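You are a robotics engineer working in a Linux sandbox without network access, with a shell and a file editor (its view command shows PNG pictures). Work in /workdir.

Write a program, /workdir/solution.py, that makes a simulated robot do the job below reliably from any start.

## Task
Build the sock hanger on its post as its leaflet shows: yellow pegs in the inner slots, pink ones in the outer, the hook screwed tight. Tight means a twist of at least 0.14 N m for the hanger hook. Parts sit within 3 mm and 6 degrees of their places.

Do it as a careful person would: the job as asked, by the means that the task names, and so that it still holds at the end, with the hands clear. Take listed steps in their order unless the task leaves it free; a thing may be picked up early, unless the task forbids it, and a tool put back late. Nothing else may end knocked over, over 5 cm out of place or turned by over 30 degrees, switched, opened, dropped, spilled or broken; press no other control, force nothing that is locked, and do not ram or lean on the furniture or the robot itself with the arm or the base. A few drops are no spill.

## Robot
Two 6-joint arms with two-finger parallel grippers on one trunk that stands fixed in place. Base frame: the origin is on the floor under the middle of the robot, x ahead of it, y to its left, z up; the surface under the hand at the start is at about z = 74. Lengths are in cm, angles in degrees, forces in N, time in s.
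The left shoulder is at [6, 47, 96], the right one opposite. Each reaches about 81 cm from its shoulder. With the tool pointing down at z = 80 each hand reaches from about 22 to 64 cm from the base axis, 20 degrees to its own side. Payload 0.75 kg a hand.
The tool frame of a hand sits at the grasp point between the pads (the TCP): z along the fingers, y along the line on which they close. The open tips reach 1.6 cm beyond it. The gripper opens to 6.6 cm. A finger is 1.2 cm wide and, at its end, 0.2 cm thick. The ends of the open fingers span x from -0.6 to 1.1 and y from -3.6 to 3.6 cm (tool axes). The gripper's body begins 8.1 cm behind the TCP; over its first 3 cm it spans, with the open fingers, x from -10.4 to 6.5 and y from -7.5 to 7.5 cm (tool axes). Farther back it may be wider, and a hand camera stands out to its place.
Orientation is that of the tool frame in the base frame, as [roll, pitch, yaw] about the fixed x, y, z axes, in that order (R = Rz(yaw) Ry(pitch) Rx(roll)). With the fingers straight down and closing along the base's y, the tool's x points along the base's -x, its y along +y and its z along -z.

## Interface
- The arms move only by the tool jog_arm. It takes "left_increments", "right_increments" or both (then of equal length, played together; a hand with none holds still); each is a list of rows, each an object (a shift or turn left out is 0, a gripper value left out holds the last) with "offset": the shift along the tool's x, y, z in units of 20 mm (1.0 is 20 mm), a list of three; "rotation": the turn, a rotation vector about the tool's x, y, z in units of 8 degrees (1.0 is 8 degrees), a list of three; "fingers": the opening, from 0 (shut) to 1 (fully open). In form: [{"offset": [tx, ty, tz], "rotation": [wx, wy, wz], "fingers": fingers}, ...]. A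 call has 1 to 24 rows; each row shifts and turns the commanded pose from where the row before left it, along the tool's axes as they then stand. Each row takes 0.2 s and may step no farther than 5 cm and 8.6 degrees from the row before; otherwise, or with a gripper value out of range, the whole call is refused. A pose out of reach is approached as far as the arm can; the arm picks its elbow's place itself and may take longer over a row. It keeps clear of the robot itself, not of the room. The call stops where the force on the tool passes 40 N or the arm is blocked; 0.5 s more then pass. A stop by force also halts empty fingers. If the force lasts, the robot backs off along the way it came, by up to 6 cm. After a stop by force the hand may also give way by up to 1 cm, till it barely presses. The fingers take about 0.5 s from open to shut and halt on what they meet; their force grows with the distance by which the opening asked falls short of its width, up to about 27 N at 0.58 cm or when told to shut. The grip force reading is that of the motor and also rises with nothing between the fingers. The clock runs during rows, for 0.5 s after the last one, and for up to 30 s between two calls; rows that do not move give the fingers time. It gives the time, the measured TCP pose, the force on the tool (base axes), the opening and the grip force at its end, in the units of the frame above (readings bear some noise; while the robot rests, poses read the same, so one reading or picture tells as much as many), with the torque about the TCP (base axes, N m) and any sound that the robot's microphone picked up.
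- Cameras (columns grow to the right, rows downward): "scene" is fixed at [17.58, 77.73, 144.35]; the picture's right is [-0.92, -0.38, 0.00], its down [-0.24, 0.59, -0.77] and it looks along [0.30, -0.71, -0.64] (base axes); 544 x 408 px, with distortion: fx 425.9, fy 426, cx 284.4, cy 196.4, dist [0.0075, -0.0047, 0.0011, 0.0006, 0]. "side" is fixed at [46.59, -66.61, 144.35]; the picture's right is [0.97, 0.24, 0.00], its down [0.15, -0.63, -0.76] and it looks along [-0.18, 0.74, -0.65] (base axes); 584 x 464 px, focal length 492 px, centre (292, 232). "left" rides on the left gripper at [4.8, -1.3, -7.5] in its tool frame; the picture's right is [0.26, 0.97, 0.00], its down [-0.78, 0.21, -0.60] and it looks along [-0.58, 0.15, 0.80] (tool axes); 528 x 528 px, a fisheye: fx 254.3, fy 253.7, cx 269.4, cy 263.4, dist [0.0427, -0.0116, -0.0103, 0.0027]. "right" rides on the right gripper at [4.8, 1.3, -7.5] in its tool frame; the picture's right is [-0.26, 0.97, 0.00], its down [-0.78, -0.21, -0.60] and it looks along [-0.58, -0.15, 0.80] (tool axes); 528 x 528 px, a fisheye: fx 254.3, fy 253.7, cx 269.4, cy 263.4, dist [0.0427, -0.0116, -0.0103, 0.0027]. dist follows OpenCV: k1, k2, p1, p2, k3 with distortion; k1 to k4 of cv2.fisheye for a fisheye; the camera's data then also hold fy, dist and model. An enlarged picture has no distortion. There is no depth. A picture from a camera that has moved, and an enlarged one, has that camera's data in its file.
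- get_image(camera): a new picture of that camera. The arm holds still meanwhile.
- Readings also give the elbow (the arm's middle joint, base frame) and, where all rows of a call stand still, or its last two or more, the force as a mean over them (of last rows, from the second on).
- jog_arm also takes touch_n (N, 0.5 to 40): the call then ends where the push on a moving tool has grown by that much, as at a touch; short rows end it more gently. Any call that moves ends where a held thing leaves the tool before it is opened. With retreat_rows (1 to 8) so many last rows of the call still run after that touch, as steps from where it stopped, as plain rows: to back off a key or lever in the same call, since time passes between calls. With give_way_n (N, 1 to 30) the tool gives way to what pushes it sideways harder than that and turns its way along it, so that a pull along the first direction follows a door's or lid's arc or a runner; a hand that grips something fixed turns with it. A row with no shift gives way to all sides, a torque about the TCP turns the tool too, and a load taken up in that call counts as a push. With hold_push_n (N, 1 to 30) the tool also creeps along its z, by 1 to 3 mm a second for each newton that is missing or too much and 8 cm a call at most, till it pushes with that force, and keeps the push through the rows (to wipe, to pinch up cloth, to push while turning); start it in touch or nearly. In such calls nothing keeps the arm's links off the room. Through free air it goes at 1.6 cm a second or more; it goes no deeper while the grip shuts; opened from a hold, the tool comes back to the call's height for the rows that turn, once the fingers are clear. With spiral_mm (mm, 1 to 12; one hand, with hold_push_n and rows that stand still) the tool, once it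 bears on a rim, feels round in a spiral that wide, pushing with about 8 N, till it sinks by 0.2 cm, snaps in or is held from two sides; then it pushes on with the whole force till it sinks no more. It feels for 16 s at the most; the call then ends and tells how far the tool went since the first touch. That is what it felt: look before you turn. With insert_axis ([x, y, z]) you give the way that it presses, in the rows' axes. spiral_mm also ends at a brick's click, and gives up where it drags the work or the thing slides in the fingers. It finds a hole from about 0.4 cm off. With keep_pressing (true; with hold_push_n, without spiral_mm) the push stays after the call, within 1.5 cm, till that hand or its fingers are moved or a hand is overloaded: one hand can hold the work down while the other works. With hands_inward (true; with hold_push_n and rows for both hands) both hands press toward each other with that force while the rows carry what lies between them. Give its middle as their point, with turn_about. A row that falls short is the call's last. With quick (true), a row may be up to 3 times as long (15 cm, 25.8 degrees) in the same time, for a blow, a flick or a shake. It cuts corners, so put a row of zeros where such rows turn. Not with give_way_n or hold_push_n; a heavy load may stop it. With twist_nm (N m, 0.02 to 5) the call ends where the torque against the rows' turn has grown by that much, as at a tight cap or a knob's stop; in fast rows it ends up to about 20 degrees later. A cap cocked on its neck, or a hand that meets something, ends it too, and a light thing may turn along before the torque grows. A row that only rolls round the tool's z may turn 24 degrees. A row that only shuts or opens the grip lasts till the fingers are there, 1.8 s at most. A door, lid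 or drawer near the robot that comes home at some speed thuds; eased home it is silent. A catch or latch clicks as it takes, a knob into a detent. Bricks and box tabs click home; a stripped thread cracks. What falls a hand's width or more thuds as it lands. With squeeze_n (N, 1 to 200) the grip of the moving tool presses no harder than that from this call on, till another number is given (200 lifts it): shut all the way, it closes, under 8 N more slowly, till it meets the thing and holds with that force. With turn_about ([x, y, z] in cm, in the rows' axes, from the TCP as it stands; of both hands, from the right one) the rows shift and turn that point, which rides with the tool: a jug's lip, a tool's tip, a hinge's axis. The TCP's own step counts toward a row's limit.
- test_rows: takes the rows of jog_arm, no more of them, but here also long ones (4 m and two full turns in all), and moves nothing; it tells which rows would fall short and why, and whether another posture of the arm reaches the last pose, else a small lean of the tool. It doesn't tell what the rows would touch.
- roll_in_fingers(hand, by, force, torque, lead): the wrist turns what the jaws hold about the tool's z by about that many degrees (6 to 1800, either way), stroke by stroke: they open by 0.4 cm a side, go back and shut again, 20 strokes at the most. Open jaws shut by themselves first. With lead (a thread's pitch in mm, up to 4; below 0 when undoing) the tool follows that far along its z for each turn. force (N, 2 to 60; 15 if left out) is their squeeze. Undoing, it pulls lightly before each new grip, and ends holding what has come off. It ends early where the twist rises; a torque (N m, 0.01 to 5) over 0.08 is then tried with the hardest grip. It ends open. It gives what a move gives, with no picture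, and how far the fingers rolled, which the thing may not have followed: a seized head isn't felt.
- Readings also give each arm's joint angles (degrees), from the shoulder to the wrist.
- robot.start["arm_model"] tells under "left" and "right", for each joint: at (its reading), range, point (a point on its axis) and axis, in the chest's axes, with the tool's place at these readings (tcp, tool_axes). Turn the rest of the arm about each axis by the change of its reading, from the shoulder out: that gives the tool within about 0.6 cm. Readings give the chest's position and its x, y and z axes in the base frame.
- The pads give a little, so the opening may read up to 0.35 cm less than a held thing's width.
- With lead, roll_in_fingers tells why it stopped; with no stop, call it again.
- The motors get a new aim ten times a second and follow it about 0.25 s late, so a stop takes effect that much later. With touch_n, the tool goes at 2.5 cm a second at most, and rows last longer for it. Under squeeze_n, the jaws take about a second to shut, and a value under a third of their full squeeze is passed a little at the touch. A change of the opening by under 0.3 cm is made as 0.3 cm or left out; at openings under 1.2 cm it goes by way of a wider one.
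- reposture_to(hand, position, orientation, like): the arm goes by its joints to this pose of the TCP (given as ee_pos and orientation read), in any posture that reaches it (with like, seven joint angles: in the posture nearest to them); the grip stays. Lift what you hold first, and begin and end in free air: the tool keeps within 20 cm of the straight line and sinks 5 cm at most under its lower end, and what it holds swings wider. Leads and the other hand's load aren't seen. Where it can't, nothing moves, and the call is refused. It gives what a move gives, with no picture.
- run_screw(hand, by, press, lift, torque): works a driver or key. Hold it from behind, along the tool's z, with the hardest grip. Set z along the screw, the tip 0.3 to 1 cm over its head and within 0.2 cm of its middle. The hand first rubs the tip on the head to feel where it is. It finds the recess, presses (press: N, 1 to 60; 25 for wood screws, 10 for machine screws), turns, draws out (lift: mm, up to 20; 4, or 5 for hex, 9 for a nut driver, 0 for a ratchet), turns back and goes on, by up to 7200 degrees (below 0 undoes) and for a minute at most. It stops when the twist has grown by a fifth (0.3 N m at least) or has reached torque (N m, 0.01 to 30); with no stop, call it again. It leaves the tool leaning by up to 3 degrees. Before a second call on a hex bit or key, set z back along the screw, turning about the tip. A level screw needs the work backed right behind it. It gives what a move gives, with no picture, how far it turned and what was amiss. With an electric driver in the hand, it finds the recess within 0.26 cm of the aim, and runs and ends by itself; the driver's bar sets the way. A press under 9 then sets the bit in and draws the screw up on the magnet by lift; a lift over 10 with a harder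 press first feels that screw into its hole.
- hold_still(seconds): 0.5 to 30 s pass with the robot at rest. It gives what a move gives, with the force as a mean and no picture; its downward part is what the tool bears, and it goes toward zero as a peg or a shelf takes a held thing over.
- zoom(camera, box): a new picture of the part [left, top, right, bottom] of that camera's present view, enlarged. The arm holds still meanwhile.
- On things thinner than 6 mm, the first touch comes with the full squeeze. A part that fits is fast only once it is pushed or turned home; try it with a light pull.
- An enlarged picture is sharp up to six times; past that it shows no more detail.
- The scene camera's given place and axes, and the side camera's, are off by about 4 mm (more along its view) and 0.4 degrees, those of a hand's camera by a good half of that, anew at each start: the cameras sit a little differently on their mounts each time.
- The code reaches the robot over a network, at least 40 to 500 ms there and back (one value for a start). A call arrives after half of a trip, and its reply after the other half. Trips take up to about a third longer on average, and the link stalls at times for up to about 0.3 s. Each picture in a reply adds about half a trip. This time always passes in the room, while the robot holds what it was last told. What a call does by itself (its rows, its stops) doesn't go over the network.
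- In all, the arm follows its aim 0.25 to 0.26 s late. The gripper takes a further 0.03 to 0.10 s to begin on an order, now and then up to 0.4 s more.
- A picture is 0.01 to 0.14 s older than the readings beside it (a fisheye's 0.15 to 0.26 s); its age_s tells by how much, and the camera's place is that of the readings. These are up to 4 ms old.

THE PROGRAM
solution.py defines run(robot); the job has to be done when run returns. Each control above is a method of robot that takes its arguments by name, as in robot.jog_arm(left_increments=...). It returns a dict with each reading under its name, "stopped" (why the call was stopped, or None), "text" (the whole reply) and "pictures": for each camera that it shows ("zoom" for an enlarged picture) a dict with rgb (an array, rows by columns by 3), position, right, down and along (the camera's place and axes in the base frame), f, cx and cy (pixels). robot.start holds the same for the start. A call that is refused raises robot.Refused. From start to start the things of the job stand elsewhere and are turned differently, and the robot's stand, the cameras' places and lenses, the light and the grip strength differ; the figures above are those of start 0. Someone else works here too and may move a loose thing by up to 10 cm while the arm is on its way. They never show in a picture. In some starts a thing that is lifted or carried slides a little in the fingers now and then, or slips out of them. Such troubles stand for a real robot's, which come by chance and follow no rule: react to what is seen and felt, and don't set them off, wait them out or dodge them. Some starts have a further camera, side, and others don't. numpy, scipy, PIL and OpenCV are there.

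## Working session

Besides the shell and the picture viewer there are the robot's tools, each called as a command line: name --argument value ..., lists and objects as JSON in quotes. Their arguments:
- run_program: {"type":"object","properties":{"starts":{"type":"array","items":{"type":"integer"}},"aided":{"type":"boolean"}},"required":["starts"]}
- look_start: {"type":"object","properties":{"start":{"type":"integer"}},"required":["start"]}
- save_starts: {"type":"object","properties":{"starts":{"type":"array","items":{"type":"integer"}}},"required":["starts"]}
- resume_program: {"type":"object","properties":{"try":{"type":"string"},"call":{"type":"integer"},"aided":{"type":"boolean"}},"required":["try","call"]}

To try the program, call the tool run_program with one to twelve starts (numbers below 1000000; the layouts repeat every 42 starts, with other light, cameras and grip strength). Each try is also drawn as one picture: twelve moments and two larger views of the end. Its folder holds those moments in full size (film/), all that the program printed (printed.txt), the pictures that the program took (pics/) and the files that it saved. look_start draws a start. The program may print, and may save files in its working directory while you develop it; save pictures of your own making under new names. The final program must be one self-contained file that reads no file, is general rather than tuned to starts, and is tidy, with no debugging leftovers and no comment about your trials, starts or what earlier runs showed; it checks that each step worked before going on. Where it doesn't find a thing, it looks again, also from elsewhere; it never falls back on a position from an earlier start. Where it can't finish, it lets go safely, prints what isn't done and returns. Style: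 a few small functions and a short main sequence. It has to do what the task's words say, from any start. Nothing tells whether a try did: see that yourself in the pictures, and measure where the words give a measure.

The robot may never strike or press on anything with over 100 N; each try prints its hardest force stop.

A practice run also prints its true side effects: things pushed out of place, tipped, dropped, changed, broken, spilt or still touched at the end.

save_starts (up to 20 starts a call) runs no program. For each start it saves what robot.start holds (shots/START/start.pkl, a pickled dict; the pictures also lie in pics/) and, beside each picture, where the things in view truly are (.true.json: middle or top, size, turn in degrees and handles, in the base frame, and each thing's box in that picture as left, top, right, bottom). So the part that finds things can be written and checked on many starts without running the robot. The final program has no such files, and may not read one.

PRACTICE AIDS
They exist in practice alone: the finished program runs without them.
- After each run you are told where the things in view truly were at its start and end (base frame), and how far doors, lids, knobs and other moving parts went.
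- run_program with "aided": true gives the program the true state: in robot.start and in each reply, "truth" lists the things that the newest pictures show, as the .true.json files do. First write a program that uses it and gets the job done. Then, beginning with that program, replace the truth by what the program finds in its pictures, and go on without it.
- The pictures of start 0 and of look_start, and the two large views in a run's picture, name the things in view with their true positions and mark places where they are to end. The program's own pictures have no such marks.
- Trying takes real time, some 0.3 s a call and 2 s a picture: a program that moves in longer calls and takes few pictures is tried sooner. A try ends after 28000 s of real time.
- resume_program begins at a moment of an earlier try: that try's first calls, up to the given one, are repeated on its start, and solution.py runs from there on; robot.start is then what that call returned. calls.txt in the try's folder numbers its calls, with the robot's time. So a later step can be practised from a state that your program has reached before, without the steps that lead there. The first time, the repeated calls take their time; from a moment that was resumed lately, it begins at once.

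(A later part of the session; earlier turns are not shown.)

```bash
cd /workdir; cat src/70_finding.py src/75_survey.py
```

```text
# ---------------------------------------------------------------- finding and measuring things

BY_TIPS, CLEAR_AHEAD = unit(np.array([[-0.3, 0, 1], [-0.05, 0, 1]]))  # a hand camera's lines of sight, in tool axes
FAIR, GOOD, SURE = 0.43, 0.55, 0.66  # the least match of a part that must be there, should be there or may be there
LYING, STANDING = (1.5, 10), ((1.5, 1.5, 0.2), (0.5, 0.5, 15))  # how far off a first guess may be
IN_FINGERS = (0.5, 0.15, 0.5), (1, 4, 1)  # and how far a held part may have slid, in tool axes
ASKEW = (0.5, 0.3, 0.5), (12, 6, 8)  # if it isn't held by flat faces
PAD = box((-0.2, 0.33, 0.85), [0], (-1.5, -0.5, 0.5, 1.5))  # points on a shut finger's pad


def ball(point, radius):
    return point + radius * np.vstack([np.eye(3), -np.eye(3)])


def viewpoints(scene, hand, point, distance, sight=BY_TIPS):
    """Free postures in which a hand's camera sees a point from above, the best first."""
    outward = point - hand.shoulder
    heading = np.degrees(np.arctan2(outward[1], outward[0]))
    yaw, tilt, roll = box(range(-60, 61, 20), range(-10, 61, 10), range(-90, 91, 30)).T[..., None]
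    poses = shift(point) @ turn((heading + yaw) * Z) @ turn((180 - tilt) * Y) @ turn(roll * Z)
    poses = poses @ shift(-hand.mount[:3, 3] - distance * sight)
    joints = hand.joints_for(poses)
    costs = strain(joints) + 6 * (1 + (poses[:, :3, :3] @ sight)[:, 2]) + (abs(yaw + roll) + abs(yaw))[:, 0] / 200
    things = scene.things()
    return (joints[k] for k in np.argsort(costs) if costs[k] < 4 and scene.room(hand, joints[k], 3, things) >= 3)


def screen(scene, hand, view, but):
    """Tell a view what may hide the part that is looked for."""
    other = scene.other(hand)
    bodies = [(fingers(round(hand.opening, 1)), view.pose @ inv(hand.mount)), (RAIL, view.pose @ inv(hand.mount))]
    bodies += gripper(other.pose, other.opening)[:2]
    bodies += [(part.shape, part.pose) for part in [scene.hub] + scene.parts if part is not but]
    bodies += [(POST, scene.board), (RACKS, shift(-0.7 * Z) @ scene.board)]
    view.screens = [(solids, inv(view.pose) @ pose, 0.06 if solids is bodies[0][0] else 0.0) for solids, pose in bodies
                    if view.sees(apply(inv(view.pose) @ pose, solids.rim))]


def overhead(view, height, area):
    """Points 0.25 cm apart at this height within area (x range, y range), their pixels, and which are in plain view."""
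    x, y = np.meshgrid(*[np.arange(*span, 0.25) for span in area])
    points = np.dstack([x, y, np.full_like(x, height)])
    local = apply(inv(view.pose), points)
    pixels = view.project(local)
    return points, pixels, (view.inside(pixels) & (local[..., 2] > 1) & (sample(view.hidden, pixels) == 0)).astype(float)


def blobs(view, shape, height, area):
    """The middles of the patches of a part's colour, the largest first."""
    points, pixels, clear = overhead(view, height, area)
    shown = cv2.blur(sample(view.mask(shape.colour), pixels) * clear, (3, 3))
    _, labels, stats, _ = cv2.connectedComponentsWithStats((shown > 0.5).astype(np.uint8))
    return [points[labels == k].mean(0) for k in np.argsort(-stats[:, 4]) if k and stats[k, 4] > 6 * shape.size]


def bars(view, shape, height, area):
    """The middles of white bars that stand out from what is beside them, the plainest first."""
    points, pixels, clear = overhead(view, height, area)
    layers = np.dstack([sample(np.log(view.image[..., 2]), pixels), sample(view.mask(shape.colour), pixels), clear])
    scores = 0
    for way in ring(1, 0, 36)[:18, :2]:
        kernel = cv2.line(np.zeros((61, 61)), *(30 + np.outer((-27, 27), way)).round().astype(int), 1, 2)
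        sums = cv2.filter2D(layers * clear[..., None], -1, kernel / kernel.sum(), borderType=cv2.BORDER_CONSTANT)
        beside = np.array([np.roll(sums, (side * way * [1, -1]).round().astype(int), (0, 1)) for side in (-10, 10)])
        steps = sums[..., 0] / (sums[..., 2] + 1e-6) * beside[..., 2] - beside[..., 0]
        scores = np.maximum(scores, (0.7 * steps.min(0) + 0.3 * steps.max(0)) * sums[..., 1] * (sums[..., 2] > 0.75))
    peaks = (scores > 0.22) & (scores == cv2.dilate(scores, np.ones((15, 15))))
    return points[peaks][np.argsort(-scores[peaks])]


def best(fits):
    return max(fits, key=lambda found: found.match)


def likeliest(view, shape, fits):
    """Of fits that are far apart, the one that also covers the part's colour best."""
    return max(fits, key=lambda found: found.match ** 2 * max(match_outlines(view, shape, [found.pose], 0)[0], 0.01))


def search(view, shape, groups, reach, count=10, slack=LYING):
    """Fits, in the camera's frame, from the likeliest of each group of guesses in the base frame."""
    starts = sorted((match_outlines(view, shape, inv(view.pose) @ poses, reach) for poses in groups), key=lambda s: -s[0])
    return [best(fit(view, shape, pose, slack, span) for span in (12, 32)) for _, pose in starts[:count]]


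def polish(scene, view, shape, found, slack, rounds):
    """Try again from poses that would look much the same."""
    for _ in range(rounds if found.share else 0):
        step = scene.random.multivariate_normal(np.zeros(6), inv(found.info)) * scene.random.uniform(0.5, 2)
        found = best([found, fit(view, shape, nudge(found.pose, shape.middle, step), slack, 12)])
    return found


def see_hub(hand, view, guess, reach):
    view.screens = [(fingers(round(hand.opening, 1)), inv(hand.mount), 0.3)]
    return best(search(view, HUB, [[guess @ turn(yaw * Z)] for yaw in (0, -18, 18, -36, 36)], reach))


def find_hub(scene):
    for hand, y in itertools.product(scene.hands, (0, 15, -15)):
        scene.travel(hand, next(viewpoints(scene, hand, np.array([45, y, 84.5]), 30)))
        for middle in blobs(hand.look(), HUB, 84.0, ((25, 68), (-35, 35)))[:3]:
            view = hand.look(ball(middle, 7))
            found = see_hub(hand, view, shift(middle) @ turn(-45 * Z), 3)
            pose = view.pose @ found.pose
            if found.match > GOOD and angle(pose[:3, 2], Z) < 12 and abs(pose[2, 3] - 84.5) < 4:
                scene.hub.pose = level(pose)
                return
        scene.park(hand)
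    raise Trouble('the hub is not to be seen')


def level(pose):
    """The hub's pose set upright, with the socket on its x axis pointing ahead and to the right."""
    return shift(pose[:3, 3]) @ turn((np.degrees(np.arctan2(pose[1, 0], pose[0, 0])) % 90 - 90) * Z)


def hub_sightings(scene, hand):
    """Look at the hub from unlike postures, and at the fingers: they show where the camera sits on the hand."""
    postures = np.array(list(itertools.islice(viewpoints(scene, hand, scene.hub.pose[:3, 3], 21), 120)))
    chosen = [postures[0]]
    while len(chosen) < 6:
        apart = norm((postures[:, None] - chosen) * [1, 1, 1, 1, 1, 0.4], axis=2).min(1)
        chosen.append(postures[apart.argmax()])
    sightings, mounts, open_fingers = [], [], fingers(round(hand.opening, 1))
    for joints in chosen[:1] + sorted(chosen[1:], key=lambda joints: joints[5]):
        scene.travel(hand, joints)
        tips = apply(hand.pose, box([-1.2, 1.8], [-4.6, 4.6], [1.6]))
        view = hand.look(np.vstack([tips, ball(scene.hub.pose[:3, 3], 6.5)]))
        mounts += [fit(view, open_fingers, inv(hand.given_mount) @ shift(off), (0.4, 0.1), 24)
                   for off in scene.random.normal(0, 0.2, (6, 3))]
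        found = see_hub(hand, view, scene.hub.pose, 4)
        if found.match > GOOD and found.share > 0.6 and gap(view.pose @ found.pose, scene.hub.pose)[1] < 20:
            sightings.append((view.reading, found.pose))
    if len(sightings) < 3 or best(mounts).match < GOOD:
        raise Trouble(f"the {hand.name} camera doesn't make out the hub or its fingers")
    hand.mount = shift(inv(best(mounts).pose)[:3, 3] - hand.given_mount[:3, 3]) @ hand.given_mount
    scene.park(hand)
    return sightings


def calibrate(scene):
    """Find the joint offsets with which both hands see the hub in one place."""
    sightings = [hub_sightings(scene, hand) for hand in scene.hands]

    def hub_at(values):
        return shift(values[12:15]) @ scene.hub.pose @ turn(values[15] * Z)

    def misses(values):
        found = [values[:12] / np.tile([0.8, 0.8, 1.0, 3, 3, 3], 2)]
        for hand, seen, offsets in zip(scene.hands, sightings, values[:12].reshape(2, 6)):
            for reading, pose in seen:
                miss = inv(hub_at(values)) @ hand.pose_at(reading + offsets) @ hand.mount @ pose
                found += [miss[:3, 3] / 0.15, rotvec(miss) / 0.6]
        return np.concatenate(found)

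    values = least_squares(misses, np.zeros(16), loss='soft_l1').x
    scene.hub.pose = hub_at(values)
    for hand, offsets in zip(scene.hands, values[:12].reshape(2, 6)):
        hand.target, hand.offsets = hand.target + offsets - hand.offsets, offsets
        hand.update(hand.reply)


def stands(shape, pose):
    return shape is not ARM and angle(pose[:3, 2], Z) < 25


def pinched(hand, pose):
    """Whether the held part, at this pose in the camera's frame, would lie against both pads."""
    pads = [apply(inv(hand.mount @ pose), PAD + side * hand.opening / 2 * Y) for side in (-1, 1)]
    return all(abs(hand.held.shape.distance(pad).min()) < 0.5 for pad in pads)


def locate(scene, hand, view, part, reach, least=GOOD):
    """Where a view shows a part that is expected at its known pose, or within reach of it; None if it doesn't."""
    def judged(found):
        return found if part is not hand.held or pinched(hand, found.pose) else Fit(guess)

    screen(scene, hand, view, part)
    shape, guess, slack, axes, pivot = part.shape, inv(view.pose) @ part.pose, (0.5, part.play), np.eye(3), part.shape.middle
    turns, loose = np.vstack([0 * Z, scene.random.normal(0, 6, (24, 3))]), LYING
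    if part is hand.held:
        guess, slack, axes = inv(hand.grasp.pose @ hand.mount), hand.grasp.slack, hand.grasp.pose[:3, :3]
        pivot = apply(hand.grasp.pose, TIP)
        turns = np.vstack([np.linspace(-48, 48, 25)[:, None] * axis for axis in (axes[:, 1], axes[:, 2], part.pose[2, :3])])
    elif part.seated:
        turns, loose = turns * Z, slack
    elif stands(shape, part.pose) and part.pose[2, 3] < scene.board[2, 3] - 1:
        shape, turns, loose = HEADS.get(shape, shape), 2 * turns * Z, STANDING
    fits = [judged(fit(view, shape, guess, slack, span, axes)) for span in (6, 12, 24)]
    for span in (8, 12, 24) * 4:
        step = np.concatenate([axes @ scene.random.normal(0, 0.6 * np.array(s), 3) for s in slack])
        start = nudge(best(fits).pose if span == 8 else guess, pivot, step)
        fits.append(judged(fit(view, shape, guess, slack, span, axes, start)))
    found = best(fits)
    if reach and found.match < SURE:
        guesses = np.array([nudge(view.pose @ guess, pivot, np.r_[0, 0, 0, t]) for t in turns])
        far = map(judged, search(view, shape, guesses[:, None], reach, 6, loose))
        found = likeliest(view, shape, [found] + [f for f in far if f.match > max(found.match + 0.08, least) and f.share > 0.15])
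    return view.pose @ found.pose if found.match > least + 3 * max(0.15 - found.share, 0) else None


def half_turns(view, pose):
    """How an arm has to be turned from this pose for its slots and its tenon to be where a view shows them."""
    def shown(feature, found):
        scan = EdgeScan(view, feature, found.pose, 5)
        return (scan.hits(found.pose) - 0.42).sum() if scan.share else 0

    def evidence(feature, turned):
        fits = [fit(view, ARM, nudge(inv(view.pose) @ pose @ turned, 0.5 * Z, np.r_[0, 0, 0, roll * X]), span=span)
                for roll in range(-18, 19, 6) for span in (8, 16)]
        return max(shown(feature, found) for found in fits if found.match > best(fits).match - 0.05)

    turned, eye = np.eye(4), apply(inv(pose), view.pose[:3, 3])
    if abs(eye[2]) > 0.6 * abs(eye[1]) and evidence(RIMS, REVERSE) > evidence(RIMS, turned) + 25:
        turned = REVERSE
    return turned @ FLIP if evidence(TENON, turned @ FLIP) > evidence(TENON, turned) + 12 else turned


def around(part, reach):
    return np.vstack([ball(corner, reach) for corner in apply(part.pose, box(*zip(part.shape.low, part.shape.high)))])
# ---------------------------------------------------------------- looking for loose parts

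NEEDED = {ARM: 4, HOOK: 1, **dict.fromkeys(PEGS.values(), 4)}
IN_VIEW = {ARM: 0.8, HOOK: 0.25}  # how much of an outline has to be in view; of a peg's about half
AREA = np.array([[-28, 31], [-60, 60]])  # what is searched, in the board's frame
EDGE = -22  # no part lies nearer than this, or it would fall off the table
SPOTS = box((-13, 0, 13), range(-45, 46, 15), [BOARD_TOP])  # where to look, in the board's frame


def swept(yaws, tilt, roll):
    return turn(np.array(yaws)[:, None] * Z) @ turn(tilt * Y) @ turn(roll)


def lying_turns(shape):
    """The ways a part may lie, in groups."""
    if shape is ARM:
        return [swept(np.arange(first, first + 180, 7.5), tilt, roll * X)
                for first in (0, 180) for tilt in (-8, 8) for roll in range(0, 360, 90)]
    if shape is HOOK:
        return [swept(range(0, 360, 12), tilt, roll * Z) for roll in range(0, 360, 30) for tilt in (89, 103)]
    return [swept(range(0, 360, 12), tilt, roll * Z) for tilt, roll in ((93, 0), (93, 90), (180, 0))]


def along(eye, spot, height):
    """The point at this height on the line from an eye through a spot."""
    return eye + (spot - eye) * (height - eye[2]) / (spot[2] - eye[2])


def identify(scene, view, shape, spot):
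    """The pose of the part that a view shows at a patch of its colour, if it is one."""
    def fits(shown, groups, floor, count, slack):
        heights = [scene.board[2, 3] + floor - apply(turns[0], shown.extent - shown.middle)[:, 2].min() for turns in groups]
        groups = [shift(along(view.pose[:3, 3], spot, height)) @ turns @ shift(-shown.middle)
                  for turns, height in zip(groups, heights)]
        return [polish(scene, view, shown, found, slack, int(100 * max(0, found.match - 0.5)))
                for found in search(view, shown, groups, 4, count, slack)]

    def rests(found):
        corners = apply(inv(scene.board) @ view.pose @ found.pose, shape.extent)
        return -1.6 < GROUND.distance(corners).min() < 3.0 and corners[:, 0].mean() > EDGE

    found = [f for f in fits(shape, lying_turns(shape), BOARD_TOP, 8, LYING) if not stands(shape, view.pose @ f.pose)]
    if shape is HOOK:
        found += fits(HOOK, [swept([yaw], 0, 0 * Z) for yaw in range(0, 360, 24)], BOARD_TOP, 3, STANDING)
    elif shape in HEADS:
        found += fits(HEADS[shape], [swept([yaw], 0, 0 * Z) for yaw in (82, 90, 98)], RACK_TOP, 3, STANDING)
    found = [f for f in found if f.match > SURE and f.share > 0.25 and rests(f)]
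    if found and (chosen := likeliest(view, shape, found)).share > IN_VIEW.get(shape, 0.45):
        pose = view.pose @ chosen.pose
        return pose @ half_turns(view, pose) if shape is ARM else pose


def new_part(scene, shape, pose):
    """A part set on what bears it: an arm on a face, a peg that stands in a rack, a hook that stands on its disc."""
    part = Part(shape, pose)
    roll = (np.degrees(np.arctan2(pose[2, 1], pose[2, 2])) + 45) % 90 - 45
    if shape is ARM and abs(roll) < 20:
        part.pose, part.play = nudge(pose, 0.5 * Z, np.r_[0, 0, 0, -roll * X]), np.array([1.5, 4, 4])
    if stands(shape, pose):
        part.pose, part.play = upright(pose), 1.0
        if shape is not HOOK:
            part.pose[2, 3] = scene.board[2, 3] + RACK_TOP
    sunk = GROUND.distance(apply(inv(scene.board) @ part.pose, shape.extent)).min()
    part.pose = shift(max(-sunk, 0) * Z) @ part.pose
    return part


def missing(scene):
    return [shape for shape, count in NEEDED.items() for _ in range(count - sum(part.shape is shape for part in scene.parts))]


def look_around(scene, hand):
    """Note the missing parts that a hand's camera shows from where it is."""
    def may_be_new(spot):
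        beyond = eye + 1.1 * (spot - eye)
        return norm((spot - eye)[:2]) < 27 and spot[0] > scene.board[0, 3] + EDGE and not any(
            part.shape.cut(apply(inv(part.pose), beyond[None]), apply(inv(part.pose), eye), 0.4)
            for part in scene.parts if part.shape is shape)

    view = hand.look()
    eye = view.pose[:3, 3]
    screen(scene, hand, view, None)
    for shape in dict.fromkeys(missing(scene)):
        spots = (bars if shape is ARM else blobs)(view, shape, scene.board[2, 3] + BOARD_TOP + 1.2, AREA + scene.board[:2, 3:])
        for spot in itertools.islice(filter(may_be_new, spots), missing(scene).count(shape) + 1):
            close = hand.look(ball(spot, shape.size + 3.5))
            screen(scene, hand, close, None)
            pose = identify(scene, close, shape, spot)
            if pose is not None and all(norm(apply(pose - part.pose, shape.middle)) > 0.9
                                        for part in scene.parts if part.shape is shape):
                scene.parts.append(new_part(scene, shape, pose))
            if shape not in missing(scene):
                break


def survey(scene):
    """Look over the board, first where there are hints, till no part is missing."""
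    near, scene.hints = scene.hints or [scene.board[:3, 3] + BOARD_TOP * Z], []
    spots = apply(scene.board, SPOTS + scene.random.normal(0, [2, 2, 0], SPOTS.shape))
    for spot in [*near, *spots[np.argsort(norm(spots - near[0], axis=1))]]:
        if not missing(scene):
            break
        hand = min(scene.hands, key=lambda hand: norm(hand.shoulder - spot))
        joints = next(viewpoints(scene, hand, spot, 30, CLEAR_AHEAD), None)
        if joints is not None:
            scene.park(scene.other(hand))
            hand.set_fingers(1.0)
            scene.travel(hand, joints)
            look_around(scene, hand)
```

```bash
cd /workdir; cat src/40_kinematics.py src/50_hand.py src/60_scene.py
```

```text
# ---------------------------------------------------------------- the arms' kinematics

UPPER_ARM, FOREARM, HAND = np.array([6.0, 0, 30]), 30.0, 20.0
AXES = np.array([Z, Y, Y, Z, Y, Z])
LOW = np.array([-174.5, -103.5, 16, -174.5, -104.5, -174.5])
HIGH = np.array([174.5, 69.7, 177.5, 174.5, 125.5, 174.5])
NEVER = np.inf  # the cost of what can't be done


def links(shoulder, joints):
    """The frames of the six joints and of the TCP, for one set of joint angles or for many."""
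    joints = np.asarray(joints, float)
    pose = np.broadcast_to(shift(shoulder), joints.shape[:-1] + (4, 4))
    frames = []
    for k, link in enumerate((0 * Z, 0 * Z, UPPER_ARM, 0 * Z, FOREARM * Z, 0 * Z)):
        pose = pose @ shift(link) @ turn(joints[..., k, None] * AXES[k])
        frames.append(pose)
    return frames + [pose @ shift(HAND * Z)]


def solve(shoulder, poses):
    """Joint angles (elbow up, wrist bent down) for one TCP pose or for many; a stretched arm where it's too far."""
    wrist = poses[..., :3, 3] - HAND * poses[..., :3, 2] - shoulder
    upper, kink = norm(UPPER_ARM), np.arctan2(UPPER_ARM[0], UPPER_ARM[2])
    bend = np.arccos(np.clip(((wrist ** 2).sum(-1) - upper ** 2 - FOREARM ** 2) / (2 * upper * FOREARM), -1, 1))
    waist = np.arctan2(wrist[..., 1], wrist[..., 0])
    lean = (np.arctan2(norm(wrist[..., :2], axis=-1), wrist[..., 2])
            - np.arctan2(FOREARM * np.sin(bend), upper + FOREARM * np.cos(bend)))
    forearm = turn(np.degrees(waist)[..., None] * Z) @ turn(np.degrees(lean + bend)[..., None] * Y)
    r = np.swapaxes(forearm[..., :3, :3], -1, -2) @ poses[..., :3, :3]
    return np.degrees(np.stack([waist, lean - kink, bend + kink, np.arctan2(r[..., 1, 2], r[..., 0, 2]),
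                                np.arccos(np.clip(r[..., 2, 2], -1, 1)), np.arctan2(r[..., 2, 1], -r[..., 2, 0])], -1))


def like(joints, other):
    """The same postures, with the wrist turned over where that is nearer to the other joint angles."""
    both = np.stack([joints, joints * [1, 1, 1, 1, -1, 1] + [0, 0, 0, 180, 0, 180]])
    apart = (both - other + 180) % 360 - 180
    return other + np.where((abs(apart[0]) - abs(apart[1])).sum(-1, keepdims=True) <= 0, *apart)


def strain(joints):
    """0 for an easy posture; it grows toward a straight wrist, a stretched elbow and limits, and is NEVER there."""
    spare = np.minimum(joints - [-90, -90, 30, -170, -100, -170], [90, 66.5, 170, 170, 121, 170] - joints)
    near = (soft(spare, np.array([10, 8, 22, 25, 15, 25]), 0) ** 2).sum(-1) + 5 * soft(abs(joints[..., 4]), 26, 0) ** 3
    return np.where(spare.min(-1) > 0, near, NEVER)
# ---------------------------------------------------------------- a hand with its camera

SAG = np.array([0, -0.3, -0.15, 0, -0.05, 0])  # how far a joint's aim lies from where it rests, on average
DROOP = np.array([0, -0.033, 0, 0, 0, 0])  # how that changes with each cm of reach
FRICTION = np.array([0.12, 0.75, 0.4, 0.2, 0.25, 0.2])  # and how much farther ahead while it moves
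FINGER_TONE = np.array([1.02, 1, 0.95])  # the fingers' grey in a camera without a colour cast


class Trouble(Exception):
    """A step didn't work out."""


class Part:
    """play: by how many degrees the part may be turned from its known pose."""
    seated, play = False, 4.0

    def __init__(self, shape, pose):
        self.shape, self.pose = shape, pose


def read_pose(reply, name):
    pose = shift(reply[name + '_ee_pos'])
    pose[:3, :3] = Rotation.from_euler('xyz', reply[name + '_orientation'], degrees=True).as_matrix()
    return pose


def row_between(a, b):
    step = inv(a) @ b
    return {'offset': (step[:3, 3] / 2).tolist(), 'rotation': (rotvec(step) / 8).tolist()}


class Hand:
    """joints and pose are the readings put right by offsets; target is where the joints were last sent.

    held is the part in the fingers and grasp tells how it sits there."""

    def __init__(self, robot, name):
        self.robot, self.name = robot, name
        self.shoulder = np.add(robot.start['chest position'], robot.start['arm_model'][name]['point'][1])
        self.sense = -np.sign(self.shoulder[1])  # in which the robot counts the joints that roll
        self.home = np.array([20 * self.sense, -18, 100, 0, 95, 0])
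        self.lens = View(robot.start['pictures'][name])
        self.mount = self.given_mount = inv(read_pose(robot.start, name)) @ self.lens.pose
        self.offsets, self.bias = np.zeros(6), np.zeros(6)
        self.held = self.grasp = None
        self.update(robot.start)
        self.restart()
        tone = np.median(self.lens.image[silhouette(self.lens, fingers(self.opening), inv(self.mount)) > 0], axis=0)
        self.gains = FINGER_TONE * tone[1] / tone

    def update(self, reply):
        self.reply, self.opening = reply, reply[self.name + '_grip_width']
        told = np.delete(reply[self.name + '_joint angles'], 2) * [self.sense, 1, 1, self.sense, 1, self.sense]
        self.reading = like(solve(self.shoulder, read_pose(reply, self.name)), told)
        self.joints = self.reading + self.offsets
        self.pose = self.pose_at(self.joints)
        if self.held:
            self.held.pose = self.pose @ inv(self.grasp.pose)

    def restart(self, lead=0.0):
        """Go on from where the arm stands, as the robot does after a stop."""
        self.aim, self.target, self.way = self.reading + lead, self.joints, np.zeros(6)

    def lead(self, joints):
        """How far ahead of these joint angles the aim has to be, against sag and friction."""
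        reach = norm((self.pose_at(joints)[:3, 3] - self.shoulder)[:2])
        return SAG + DROOP * (reach - 44) + FRICTION * self.way

    def pose_at(self, joints):
        return links(self.shoulder, joints)[-1]

    def joints_for(self, poses):
        return solve(self.shoulder, poses)

    def reaches(self, pose):
        """Whether the elbow stays bent enough at this pose not to sag."""
        return self.joints_for(pose)[2] > 23

    def jog(self, rows, **options):
        """Play rows; gives why the robot stopped, if it did."""
        for first in range(0, len(rows), 24):
            self.update(self.robot.jog_arm(**{self.name + '_increments': rows[first:first + 24]}, **options))
            if self.reply['stopped']:
                self.restart()
                return self.reply['stopped']
            if 'out of reach' in self.reply['text']:
                self.restart(self.lead(self.joints))
                return 'it is out of reach'

    def follow(self, path, pace=3.5, still=2, **options):
        """Go through these joint angles, pace cm a row at most."""
        poses = [self.pose_at(self.aim)]
        for joints in path:
            self.way = np.clip(self.way + (joints - self.target) / 0.2, -1, 1)
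            aim = np.clip(joints - self.offsets + self.lead(joints) + self.bias, LOW, HIGH)
            for count in itertools.count(1 + int(abs(aim - self.aim).max() / 15)):
                steps = self.pose_at(np.linspace(self.aim, aim, count + 1))
                if all(far <= pace and turned < 8.3 for far, turned in map(gap, steps, steps[1:])):
                    break
            poses += list(steps[1:])
            self.aim, self.target = aim, joints
        stopped = self.jog(list(map(row_between, poses, poses[1:])) + [{}] * still, **options)
        self.aim, self.target = like(self.aim, self.reading), like(self.target, self.joints)
        if stopped and not options:
            raise Trouble(f'the {self.name} hand was stopped: {stopped}')
        return stopped

    def line_to(self, pose, step=1.0, **options):
        start = self.pose_at(self.target)
        far, turned = gap(start, pose)
        count = 1 + int(max(far / step, turned / 7))
        path = [self.target]
        for k in range(count):
            path.append(like(self.joints_for(blend(start, pose, (k + 1) / count)), path[-1]))
        if (np.abs(path[1:] - np.clip(path[1:], LOW, HIGH)) > [0, 3, 5, 3, 3, 3]).any():
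            raise Trouble(f"the {self.name} hand can't go straight there")
        return self.follow(path[1:], **options)

    def miss(self):
        return gap(self.pose, self.pose_at(self.target))[0]

    def settle(self, within, tries=3):
        """In free air: correct the aim till the tool is this near to its target."""
        for _ in range(tries):
            if self.miss() < within or norm(self.reply[self.name + '_ft_force']) > 18:
                break
            goal, short, self.target = self.target, self.target - self.joints, self.joints
            self.bias = np.clip(self.bias + 0.8 * short * (self.way * short > 0), -2, 2)
            self.follow([goal])

    def set_fingers(self, opening, **options):
        self.jog([{'fingers': min(opening / WIDE_OPEN, 1.0)}], **options)

    def bodies(self, joints=None, opening=None):
        """The gripper and the arm's links, as (solids, pose)."""
        frames = links(self.shoulder, self.joints if joints is None else joints)
        return gripper(frames[-1], self.opening if opening is None else opening) + list(zip(LIMBS, frames[1:4:2]))

    def look(self, points=None):
        """A picture, enlarged around these points of the base frame if any are given."""
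        if points is None:
            view = View(self.robot.get_image(camera=self.name)['pictures'][self.name], self.gains)
        else:
            local = apply(inv(self.pose @ self.mount), points)
            flat = np.clip(local[:, :2] / np.maximum(local[:, 2:], 0.1), -1.25, 1.25)
            window = (flat.min(0) + flat.max(0)) / 2 + np.clip(np.ptp(flat, axis=0).max() / 2, 0.2, 0.75) * box(
                (-1, 1), (-1, 1), [0])[:, :2]
            pixels = self.lens.project(np.column_stack([window, np.ones(4)]))
            half = abs(pixels - pixels.mean(0)).mean()
            middle = np.clip(pixels.mean(0), half, np.array(self.lens.rgb.shape[1::-1]) - half)
            corners = [int(v) for v in (*(middle - half), *(middle + half))]
            view = View(self.robot.zoom(camera=self.name, box=corners)['pictures']['zoom'], self.gains)
        view.reading = like(self.joints_for(view.pose @ inv(self.given_mount)), self.reading)
        view.pose = self.pose_at(view.reading + self.offsets) @ self.mount
        return view
# ---------------------------------------------------------------- what stands where, and ways around it


class Scene:
    def __init__(self, robot):
        self.hands = [Hand(robot, name) for name in ('left', 'right')]
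        self.hub = Part(HUB, shift([45, 0, 84.5]) @ turn(-45 * Z))  # only to steer by till the hub is found
        self.hub.seated, self.hub.play = True, 1.5
        self.parts, self.hints = [], []
        self.random = np.random.default_rng(0)

    @property
    def board(self):
        return self.hub.pose @ turn(45 * Z)

    def other(self, hand):
        return self.hands[hand is self.hands[0]]

    def forget(self, part):
        """Unless it is in a hand, a part has to be looked for again, first where it was."""
        if part in self.parts and all(hand.held is not part for hand in self.hands):
            self.parts.remove(part)
            self.hints.insert(0, apply(part.pose, part.shape.middle) * [1, 1, 0] + (self.board[2, 3] + BOARD_TOP) * Z)

    def shift_seated(self, part, pose):
        """Note where a seated part shows. If it is the hub or far off, the board has moved with all that is on it."""
        step, held = apply(pose - part.pose, part.shape.middle), [hand.held for hand in self.hands]
        for other in [self.hub] + self.parts:
            if other is part or other not in held and (part is self.hub or norm(step[:2]) > 1.2):
                other.pose = shift(step) @ other.pose

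    def things(self, but=()):
        """All that isn't the robot's or in its hands, as (solids, pose)."""
        but = [*but, *(hand.held for hand in self.hands)]
        return ([(solids, self.board) for solids in (GROUND, POST, RACKS, RESTS, LEAFLET)] + [(STAND, np.eye(4))]
                + [(part.shape, part.pose) for part in [self.hub] + self.parts if part not in but])

    def obstacles(self, hand):
        other = self.other(hand)
        return self.things() + other.bodies() + ([(other.held.shape, other.held.pose)] if other.held else [])

    def room(self, hand, joints, most, obstacles=None):
        """The clearance of a hand, with what it holds, in this posture."""
        load = [(hand.held.shape, hand.pose_at(joints) @ inv(hand.grasp.pose))] if hand.held else []
        return clearance(load + hand.bodies(joints), obstacles or self.obstacles(hand), most)

    def is_free(self, hand, start, goal, margin):
        """Whether the way between two postures keeps the margin; toward ends that don't, less will do."""
        obstacles = self.obstacles(hand)
        steps = np.linspace(start, goal, 2 + int((abs(goal - start) @ [1, 1, 0.8, 0.4, 0.4, 0.2]) / 1.5))
        ends = [self.room(hand, joints, margin, obstacles) for joints in (start, goal)]
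        marks = hand.pose_at(steps) @ [[0, 0, 0], [0, 8, -8], [1.6, -8, -8], [1, 1, 1]]
        run = 0.17 * np.cumsum(norm(np.diff(marks, axis=0, prepend=marks[:1]), axis=1).max(1))
        needs = np.minimum(margin, np.minimum(ends[0] + run, ends[1] + run[-1] - run) - 0.3)
        return all(self.room(hand, steps[k], margin, obstacles) >= needs[k]
                   for k in self.random.permutation(len(steps)) if needs[k] > 0)

    def grow(self, hand, tree, margin):
        """Add a free step to a tree of ways, toward a point that is mostly above and behind its root."""
        ends = hand.pose_at([way[-1] for way in tree])
        aim = apply(ends[0], -self.random.uniform(0, 8) * Z) + self.random.normal(7 * Z, 7)
        k = norm(ends[:, :3, 3] - aim, axis=1).argmin()
        joints = tree[k][-1]
        homeward = self.random.choice([0, 0, 0.05]) * self.random.random(6) * (hand.home - joints)
        for size in (6, 3, 1.5):
            step = like(hand.joints_for(shift(size * unit(aim - ends[k, :3, 3])) @ ends[k]), joints) + size * homeward
            if strain(step) < NEVER and self.room(hand, step, 2) > margin and self.is_free(hand, joints, step, margin):
                tree.append(tree[k] + [step])
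                return True

    def route(self, hand, goal):
        """Waypoints to a posture: steps branch out from both ends till two branches can be joined."""
        trees = [[hand.target]], [[goal]]
        pairs = list(itertools.product(*trees))
        for k, margin in enumerate([1.5] * 80 + [1.0] * 120 + [0.7] * 800):
            for out, back in pairs:
                if self.is_free(hand, out[-1], back[-1], margin + 0.5):
                    return out[1:] + back[::-1]
            tree, other = trees[k % 2], trees[1 - k % 2]
            branches = other[:1] + other[1:][-2:] if self.grow(hand, tree, margin) else []
            pairs = [(tree[-1], branch)[::1 - k % 2 * 2] for branch in branches]
        raise Trouble(f'the {hand.name} hand finds no free way')

    def travel(self, hand, goal):
        hand.bias *= 0.5
        for joints in self.route(hand, goal):
            hand.follow([joints], pace=2.5 if hand.held else 4.0, still=2 * (joints is goal))
            if joints is not goal and abs(hand.target - joints).max() > 90:
                raise Trouble(f'the {hand.name} wrist has turned over')

    def park(self, hand):
        if abs(hand.target - hand.home).max() > 3:
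            self.travel(hand, hand.home)
```

```bash
cd /workdir; cat src/78_fitting.py src/80_planning.py
```

```text
# ---------------------------------------------------------------- fitting a held part into its hole


class Mate:
    """How a part goes in: how deep, how deep the hand takes it, how far it dips and tilts to find the hole,
    and the corners that may lead, each with the way to its walls."""

    def __init__(self, depth, carry, dip, tilt, entries):
        self.depth, self.carry, self.dip, self.tilt, self.entries = depth, carry, dip, np.array([*tilt, 0]), entries


HUB_PLAY = 2.4  # degrees that the hub can turn on its post, either way
MATES = {ARM: Mate(2.0, 2.0, 1.0, (13, 9), [([2.1, 0, -2] + way * [0.8, 0.5, 0], way) for way in box((-1, 1), (-1, 1), [0])]),
         HOOK: Mate(1.4, 0.9, 0.6, (-14, -14), [(0.45 * way, -way) for way in (X, -X, Y, -Y)]),
         **dict.fromkeys(PEGS.values(), Mate(5.8, 2.4, 0.8, (13, 0), [(0.5 * way - 5.8 * Z, way) for way in (Y, -Y)]))}


def check_grip(scene, hand, reach=1.5):
    """See how the held part sits in the fingers. Gives whether it was made out."""
    view = hand.look(around(hand.held, 1))
    pose = locate(scene, hand, view, hand.held, reach)
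    if pose is not None:
        hand.grasp.pose, hand.grasp.seen = inv(pose) @ view.pose @ inv(hand.mount), True
        hand.update(hand.reply)
    return pose is not None


class Fitting:
    """A part's way to its seat on a target. Its lowest corner leads; toward points to the walls that it is drawn to."""

    def __init__(self, scene, hand, target, seat, cost, mate, entry):
        self.scene, self.hand, self.target, self.seat, self.goal = scene, hand, target, seat, target.pose @ seat
        self.mate, (self.corner, self.toward), self.cost = mate, entry, cost + scene.random.uniform(0, 0.2)
        self.seen, self.level = False, None  # level: the goal's height before the part touched it
        home = self.pose(0, 0, -mate.carry)
        self.stations = [(home, 0.3, True, 0.2), (self.pose(1, 0, -0.5), 0, False, 0.5),
                         (self.pose(1, 0, 2), 1.5, False, 1.0), (home, BACK, True, 0.5)]

    def pose(self, lean, aside, height):
        """The part's pose with the corner so far past its walls and so high over the rim."""
        tilt = turn(lean * np.cross(Z, self.toward) * self.mate.tilt)
        return self.goal @ shift(self.corner + aside * self.toward + (self.mate.depth + height) * Z) @ tilt @ shift(-self.corner)

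    def tool(self, lean, aside, height):
        return self.pose(lean, aside, height) @ self.hand.grasp.pose

    def waiting(self):
        return self.tool(1, 0, 2) @ shift(-1.5 * Z)

    def see_target(self, reach=0.0):
        view = self.hand.look(around(self.target, 1))
        pose = locate(self.scene, self.hand, view, self.target, reach)
        if pose is not None:
            self.goal = upright(pose @ self.seat) if self.target.shape is ARM else pose @ self.seat
            self.scene.shift_seated(self.target, pose)
            self.seen = True
        return pose is not None

    def offset(self):
        """Where the corner is, from where it is to end."""
        return apply(inv(self.goal) @ self.hand.held.pose, self.corner) - self.corner

    def look(self, reach=0.0):
        """Gives how far the corner is past its walls, its height over the rim, and how far that is pressed down."""
        check_grip(self.scene, self.hand, 0)
        self.see_target(reach)
        off = self.offset()
        sunk = max(0, (self.level or 0) - self.goal[2, 3])
        self.goal = shift(sunk * Z) @ self.goal
        return (off * self.toward)[self.toward != 0], off[2] - self.mate.depth, sunk

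    def approach(self):
        """From the waiting place, bring the corner over the hole by sight."""
        hand, self.seen, self.level = self.hand, False, None
        hand.settle(0.4, 2)
        check_grip(self.scene, hand)
        if not hand.grasp.seen:
            raise Trouble(f"the {NAMES[hand.held.shape]} isn't made out in the fingers")
        self.see_target(3)
        for _ in range(4):
            if not all(map(hand.reaches, (self.tool(1, -0.35, 0.7), self.tool(1, 0, -1), self.tool(0, 0, -self.mate.carry)))):
                hand.grasp.awkward = NEVER
                raise Trouble(f'the place for the {NAMES[hand.held.shape]} is too far for this grip')
            hand.line_to(self.tool(1, -0.35, 0.7), 0.7)
            hand.settle(0.15, 1)
            self.look(3)
            if abs(self.offset() + 0.35 * self.toward)[:2].max() < 0.22:
                break
        if not self.seen:
            raise Trouble(f"the place for the {NAMES[hand.held.shape]} isn't to be seen")

    def enter(self):
        """Dip the corner into the hole, draw it to the walls and set the part upright. Gives whether it is in."""
        hand, dip, self.level = self.hand, self.mate.dip, self.goal[2, 3]
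        hand.line_to(self.tool(1, -0.35, -dip), 0.3, still=0)
        aside = np.full(3, 0.2)
        for _ in range(3):
            hand.line_to(self.tool(1, aside, -dip), 0.2)
            past, height, sunk = self.look()
            if past.max() > 0.2 and height > -0.15:
                return False
            short = past < (-0.13 if sunk < 0.2 else 0.2)
            if height < -0.45 or not short.any():
                break
            aside[self.toward != 0] = np.where(short, aside[self.toward != 0] + 0.25, 0.25)
        hand.line_to(self.tool(0, 0.08, -dip - 0.7), 0.12)
        past, height, _ = self.look()
        return -dip - 2.5 < height < -0.5 and abs(past).max() < 0.6

    def push(self):
        """Take the part in as far as the hand has to. Gives whether it is in."""
        carry, whole = self.mate.carry, self.mate.carry == self.mate.depth
        for beyond in (0.6, 1.2, 1.8) if whole else (0, 0.4, 0.8):
            self.hand.line_to(self.tool(0, 0, -carry - beyond), 0.4)
            height = self.look()[1]
            if not (0.2 if whole else 0.6) - carry < height < -0.4 * carry:
                break
        return height < -0.5 * carry

    def attempt(self):
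        """Gives whether the part went in; if not, it is drawn straight up and back to the waiting place."""
        hand, done = self.hand, False
        try:
            self.approach()
            done = self.enter() and self.push()
        finally:
            if not done:
                hand.line_to(shift(max(self.mate.depth + 1.2 - self.offset()[2], 0) * Z) @ hand.pose, 0.5)
                hand.line_to(self.waiting())
        return done

    def straighten(self):
        """A peg may have turned its arm in the socket: swing the arm to both ends of the hub's play, then to the middle."""
        hand = self.hand
        for aim in (-HUB_PLAY, HUB_PLAY, 0):
            for _ in range(4):
                seen = self.see_target()
                off = aim - rotvec(inv(self.target.pose @ self.seat) @ self.goal)[2]
                swing = self.scene.hub.pose @ turn(np.clip(off, -5, 5) * Z) @ inv(self.scene.hub.pose)
                tool = swing @ hand.pose_at(hand.target)
                if not seen or off * np.sign(aim or off) < 0.6 or not hand.reaches(tool):
                    break
                hand.line_to(tool, 0.3)

    def inspect(self, part):
        """How high the part that was let go stands over its seat; None if it isn't to be seen there."""
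        scene, hand = self.scene, self.hand
        others = itertools.islice(viewpoints(scene, hand, apply(self.goal, self.corner * [1, 1, 0]), 20), 0, 40, 20)
        for joints in itertools.chain([None], others):
            if joints is not None:
                scene.travel(hand, joints)
            self.see_target(3)
            view = hand.look(around(part, 1.5))
            screen(scene, hand, view, part)
            goal = inv(view.pose) @ self.goal
            found = best(fit(view, part.shape, goal @ shift(height * Z), ((0.2, 0.2, 0.5), 3), span)
                         for height in np.arange(0, self.mate.depth - 0.5, 0.3) for span in (8, 16, 24))
            if found.match > GOOD:
                return (apply(inv(goal) @ found.pose, self.corner) - self.corner)[2]
# ---------------------------------------------------------------- choosing grasps and hands

SPARES = (1.6, 0), (0.9, 2)  # how much wider than a part the fingers come to it, with the risk of that
BACK = 5.0  # and from how far
SKEWS = (22, 1.2), (-22, 1.2), (42, 2.4), (-42, 2.4)  # turns of the fingers across a part, with the width that they add
APART = 0.7  # the least room between the two grippers
HANDOVER = 3.0  # the cost of passing a part to the other hand
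MEETINGS = (shift(box((-11, -3), range(-20, 21, 10), (8, 14, 20)))[:, None]
            @ turn(Rotation.random(500, random_state=0).as_rotvec(degrees=True))).reshape(-1, 4, 4)


class Grasp:
    """The tool's pose in a part's frame and the opening to come with.

    risk: how poorly it holds; awkward: how ill it suits fitting the part; slack: how far the part may shift."""
    seen = False

    def __init__(self, pose, lean, width, opening, risk, awkward, slack):
        self.pose, self.lean, self.width, self.opening = pose, lean, width, opening
        self.risk, self.awkward, self.slack = risk, awkward, slack

    def bodies(self, back=0.0):
        return gripper(self.pose @ shift(-back * Z), self.opening)

    def keeps_off(self, other):
        """Whether this grasp can be made and undone while the other holds."""
        holding = gripper(other.pose, other.width)
        return clearance(gripper(self.pose, self.width) + self.bodies() + self.bodies(2.5), holding, APART) >= APART


def pinches(step, middle, closing, up, half, width, risk, awkward=NEVER, slack=IN_FINGERS):
    """Grasps about a middle, coming down against up; deep ones, and ones whose tips stay within half below it."""
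    for lean, side, (spare, tight) in itertools.product(np.arange(-90, 91, step), (1, -1), SPARES):
        sin, cos = np.sin(np.radians(lean)), np.cos(np.radians(lean))
        along = sin * np.cross(up, closing) - cos * up
        deep = 0.9 - 0.5 * abs(sin)
        shallow = max((half - 0.2 - 0.5 * abs(sin)) / max(cos, 0.01), -0.1)
        for depth in [deep, shallow] if shallow < deep - 0.2 else [min(deep, shallow)]:
            pose = frame(middle + depth * along, side * closing, along) @ shift(-TIP)
            yield Grasp(pose, lean, width, width + spare, risk + tight + deep - depth, awkward + (lean / 60) ** 2, slack)


def arm_faces():
    """Across the bar, on its flats, on the tenon; and, for arms that lie far off, rolled or turned askew."""
    for side in (1, -1):
        for x, awkward in ((2.6, 0), (3.4, 1)):
            yield x * X + 0.5 * Z, Y, side * Z, 0.5, 2.2, 0, awkward if side > 0 else NEVER
        for x, risk in ((5.4, 0), (10.5, 0), (13.2, 0.3), (14.3, 1)):
            yield x * X + 0.5 * Z, Y, side * Z, 0.5, 2.2, risk
            yield x * X + 0.5 * Z, Z, side * Y, 1.1, 1.0, risk
        yield 2.1 * X - 1.2 * Z, X, unit(side * Y - Z), 0.8, 1.6, 1.5
        for x, (skew, half, width) in itertools.product((2.1, 4, 10.5, 14.3), ((22, 0.9, 2.3), (45, 0.9, 2.3), (68, 0.5, 1.4))):
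            for skewed in turn(skew * np.array([X, -X])):
                yield x * X + 0.5 * Z, apply(skewed, Y), apply(skewed, side * Z), half, width, 7, NEVER, ASKEW
        for x, (skew, extra) in itertools.product((3.4, 13.2), SKEWS):
            for closing, up, half, width in ((Y, side * Z, 0.5, 2.2), (Z, side * Y, 1.1, 1.0)):
                yield x * X + 0.5 * Z, apply(turn(skew * up), closing), up, half, width + extra, 6 + extra, NEVER, ASKEW


def hook_faces():
    """On the ring, the nut, the stem and the disc's rim."""
    yield 9.7 * Z, Y, Z, 1.2, 0.76, 0, 0
    for out in ring(1, 0, 12):
        yield 2.2 * out + 0.3 * Z, Z, out, 1.1, 0.6, 0.5
        if out[1] >= 0 > -out[0] - 0.9:
            yield 1.7 * Z, out, Z, 1.0, 2.7, 0, 0.5
            yield 4.0 * Z, out, Z, 1.1, 0.76, 1.5, NEVER, ASKEW


def peg_faces():
    """On the head and on the body; and askew, for pegs that lie under the hanger."""
    for closing, up, head, body, awkward in ((Y, X, 1.4, 1.0, 2.5), (X, Y, 2.2, 1.5, 0)):
        yield 0.6 * Z, closing, Z, 0.45, head, 0, awkward
        yield -2.35 * Z, closing, Z, 0.7, body, 0, awkward + 1
        yield -4.3 * Z, closing, Z, 0.7, body, 0.2
        for side, z, (skew, extra) in itertools.product((up, -up), (-1.7, -4.0), SKEWS):
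            yield z * Z, apply(turn(skew * up), closing), side, 1.4 - body / 2, body + extra, 6 + extra, NEVER, ASKEW


@functools.cache
def grasps(shape):
    found = [grasp for face in {ARM: arm_faces, HOOK: hook_faces}.get(shape, peg_faces)()
             for grasp in pinches(7.5 if shape in PEGS.values() and len(face) < 8 else 15, *face)
             if clearance(grasp.bodies() + grasp.bodies(2.5), [(shape, np.eye(4))], 0.15) >= 0.15]
    for grasp in found:
        slant = angle(apply(grasp.pose, CAMERA) - shape.low[2] * Z, Z)
        grasp.awkward += 3 * soft(slant, 60, 85) + (shape is not ARM) * 4 * soft(slant, 18, 5)
    return found


class Lifting:
    """A part's way from where it lies. stations: (its pose, how far back the tool is, fingers open, least room)."""
    cost = 0

    def __init__(self, part):
        self.height = 7.5 if part.shape in PEGS.values() and part.pose[2, 2] > 0.9 else 4.0
        self.stations = [(part.pose, 0.3, False, 0.2), (part.pose, 0.3, True, 0.2), (part.pose, 1.5, True, 0.35),
                         (part.pose, BACK, True, 0.5)]
        self.stations += [(shift(height * Z) @ part.pose, 0, False, 0.35) for height in np.arange(self.height, 1, -2)]


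def easiest(scene, hand, part, choice, ways):
    """(cost, way) for each grasp of a choice that can go one of the ways; far worse ones than the best are left out."""
    tools = np.array([grasp.pose @ shift(-0.5 * Z * (grasp is hand.grasp)) for grasp in choice])
    joints = hand.joints_for(np.array([[pose @ tools @ shift(-back * Z) for pose, back, *_ in way.stations] for way in ways]))
    swing = np.ptp(joints, axis=1).max(-1)
    costs = strain(joints).max(1) + np.where(swing > 170, NEVER, 5 * soft(swing, 50, 150)) + [[way.cost] for way in ways]
    if isinstance(ways[0], Lifting):
        costs += [grasp.risk for grasp in choice]
    else:
        costs += [grasp.awkward for grasp in choice] + 2 * soft(joints[..., 2].min(1), 62, 30) ** 2
    things, found, limit = scene.things([part]), {}, NEVER
    for k, n in zip(*np.unravel_index(np.argsort(costs, None), costs.shape)):
        cost, grasp = costs[k, n], choice[n]
        if cost >= limit:
            break
        for posture, (*_, wide, least) in zip(joints[k, :, n], ways[k].stations):
            if cost < NEVER and grasp not in found:
                room = clearance(hand.bodies(posture, grasp.opening if wide else grasp.width), things, 2 * least + 0.2)
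                cost += NEVER if room < least else soft(room, 2 * least + 0.2, least)
        if cost < NEVER and grasp not in found:
            found[grasp], limit = (cost, ways[k]), min(limit, cost + 2 * HANDOVER)
    return found


def meeting(scene, part, given, taken):
    """The giver's joint angles where a part can pass from one (hand, grasp) to another; None if there are none."""
    (giver, first), (taker, second) = given, taken
    if not (first.keeps_off(second) and second.keeps_off(first)):
        return None
    poses = scene.board @ MEETINGS @ shift(-part.shape.middle)
    for hand, grasp in (given, taken):
        poses = poses[strain(hand.joints_for(poses @ grasp.pose)) < 0.35]
    if not len(poses):
        return None
    joints = np.array([[hand.joints_for(poses @ grasp.pose @ shift(-back * Z)) for back in (0, BACK)]
                       for hand, grasp in (given, taken)])
    costs = (strain(joints).sum((0, 1)) + np.ptp(joints, axis=1).max((0, 2)) / 40 + poses[:, 2, 3] / 20
             + (abs(joints[..., 3]) / 200 + abs(joints[..., 5]) / 400).sum((0, 1)) / 2)
    things = scene.things([part])
    for k in np.argsort(costs)[:40]:
        (gives, gone), (takes, coming) = [[hand.bodies(posture, grasp.opening) for posture in postures]
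                                          for (hand, grasp), postures in zip((given, taken), joints[:, :, k])]
        if (costs[k] < NEVER and clearance(gives[3:], takes[3:], 3) >= 3
                and clearance([(part.shape, poses[k])] + gives + gone + takes + coming, things, 3) >= 3):
            return joints[0, 0, k]


def plan(scene, parts, places):
    """The cheapest chain of (hand, grasp) that takes one of these parts to one of the places: (part, chain, fitting).

    Near arms come first, since seated ones would cover them."""
    shape, starts, ends = parts[0].shape, [], {}
    for hand in scene.hands:
        choice = grasps(shape) + [hand.grasp] * (hand.held in parts)
        ways = [Fitting(scene, hand, *place, MATES[shape], entry) for place in places for entry in MATES[shape].entries]
        fitted = easiest(scene, hand, parts[0], [grasp for grasp in choice if grasp.awkward < NEVER], ways)
        ends.update({(hand, grasp): end for grasp, end in fitted.items()})
        for part in parts:
            far = (shape is ARM) * norm(apply(part.pose, shape.middle) - scene.hub.pose[:3, 3])
            picks = {hand.grasp: (0, None)} if hand.held is part else {}
            if not any(holder.held for holder in scene.hands):
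                suited = [grasp for grasp in choice if grasp.slack is not ASKEW or not stands(shape, part.pose)]
                picks = easiest(scene, hand, part, suited, [Lifting(part)])
            starts += [(cost + far, part, [(hand, grasp)]) for grasp, (cost, _) in picks.items()]
    relays = [(hand, grasp) for hand in scene.hands for grasp in grasps(shape) if grasp.risk < 0.5 and grasp.lean % 45 == 0]
    holds = [*ends, *(relays[k] for k in scene.random.permutation(len(relays))[:200])]
    least = {hand: min((cost for cost, way in ends.values() if way.hand is hand), default=NEVER) for hand in scene.hands}
    queue, reached, order = [], set(), itertools.count()

    def offer(cost, part, chain):
        hand = chain[-1][0]
        passing = HANDOVER + min(least[scene.other(hand)], HANDOVER + least[hand])
        for rest, way in ((passing, None), ends.get(chain[-1], (NEVER, None))):
            if rest < NEVER:
                heapq.heappush(queue, (cost + rest, next(order), cost, part, chain, way))

    for start in starts:
        offer(*start)
    while queue:
        *_, cost, part, chain, way = heapq.heappop(queue)
        if (way or chain[-1] not in reached) and (len(chain) == 1 or meeting(scene, part, *chain[-2:]) is not None):
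            if way:
                return part, chain, way
            reached.add(chain[-1])
            for hand, grasp in holds:
                if hand is not chain[-1][0] and (hand, grasp) not in reached and grasp is not hand.grasp:
                    offer(cost + HANDOVER + grasp.risk, part, chain + [(hand, grasp)])
```

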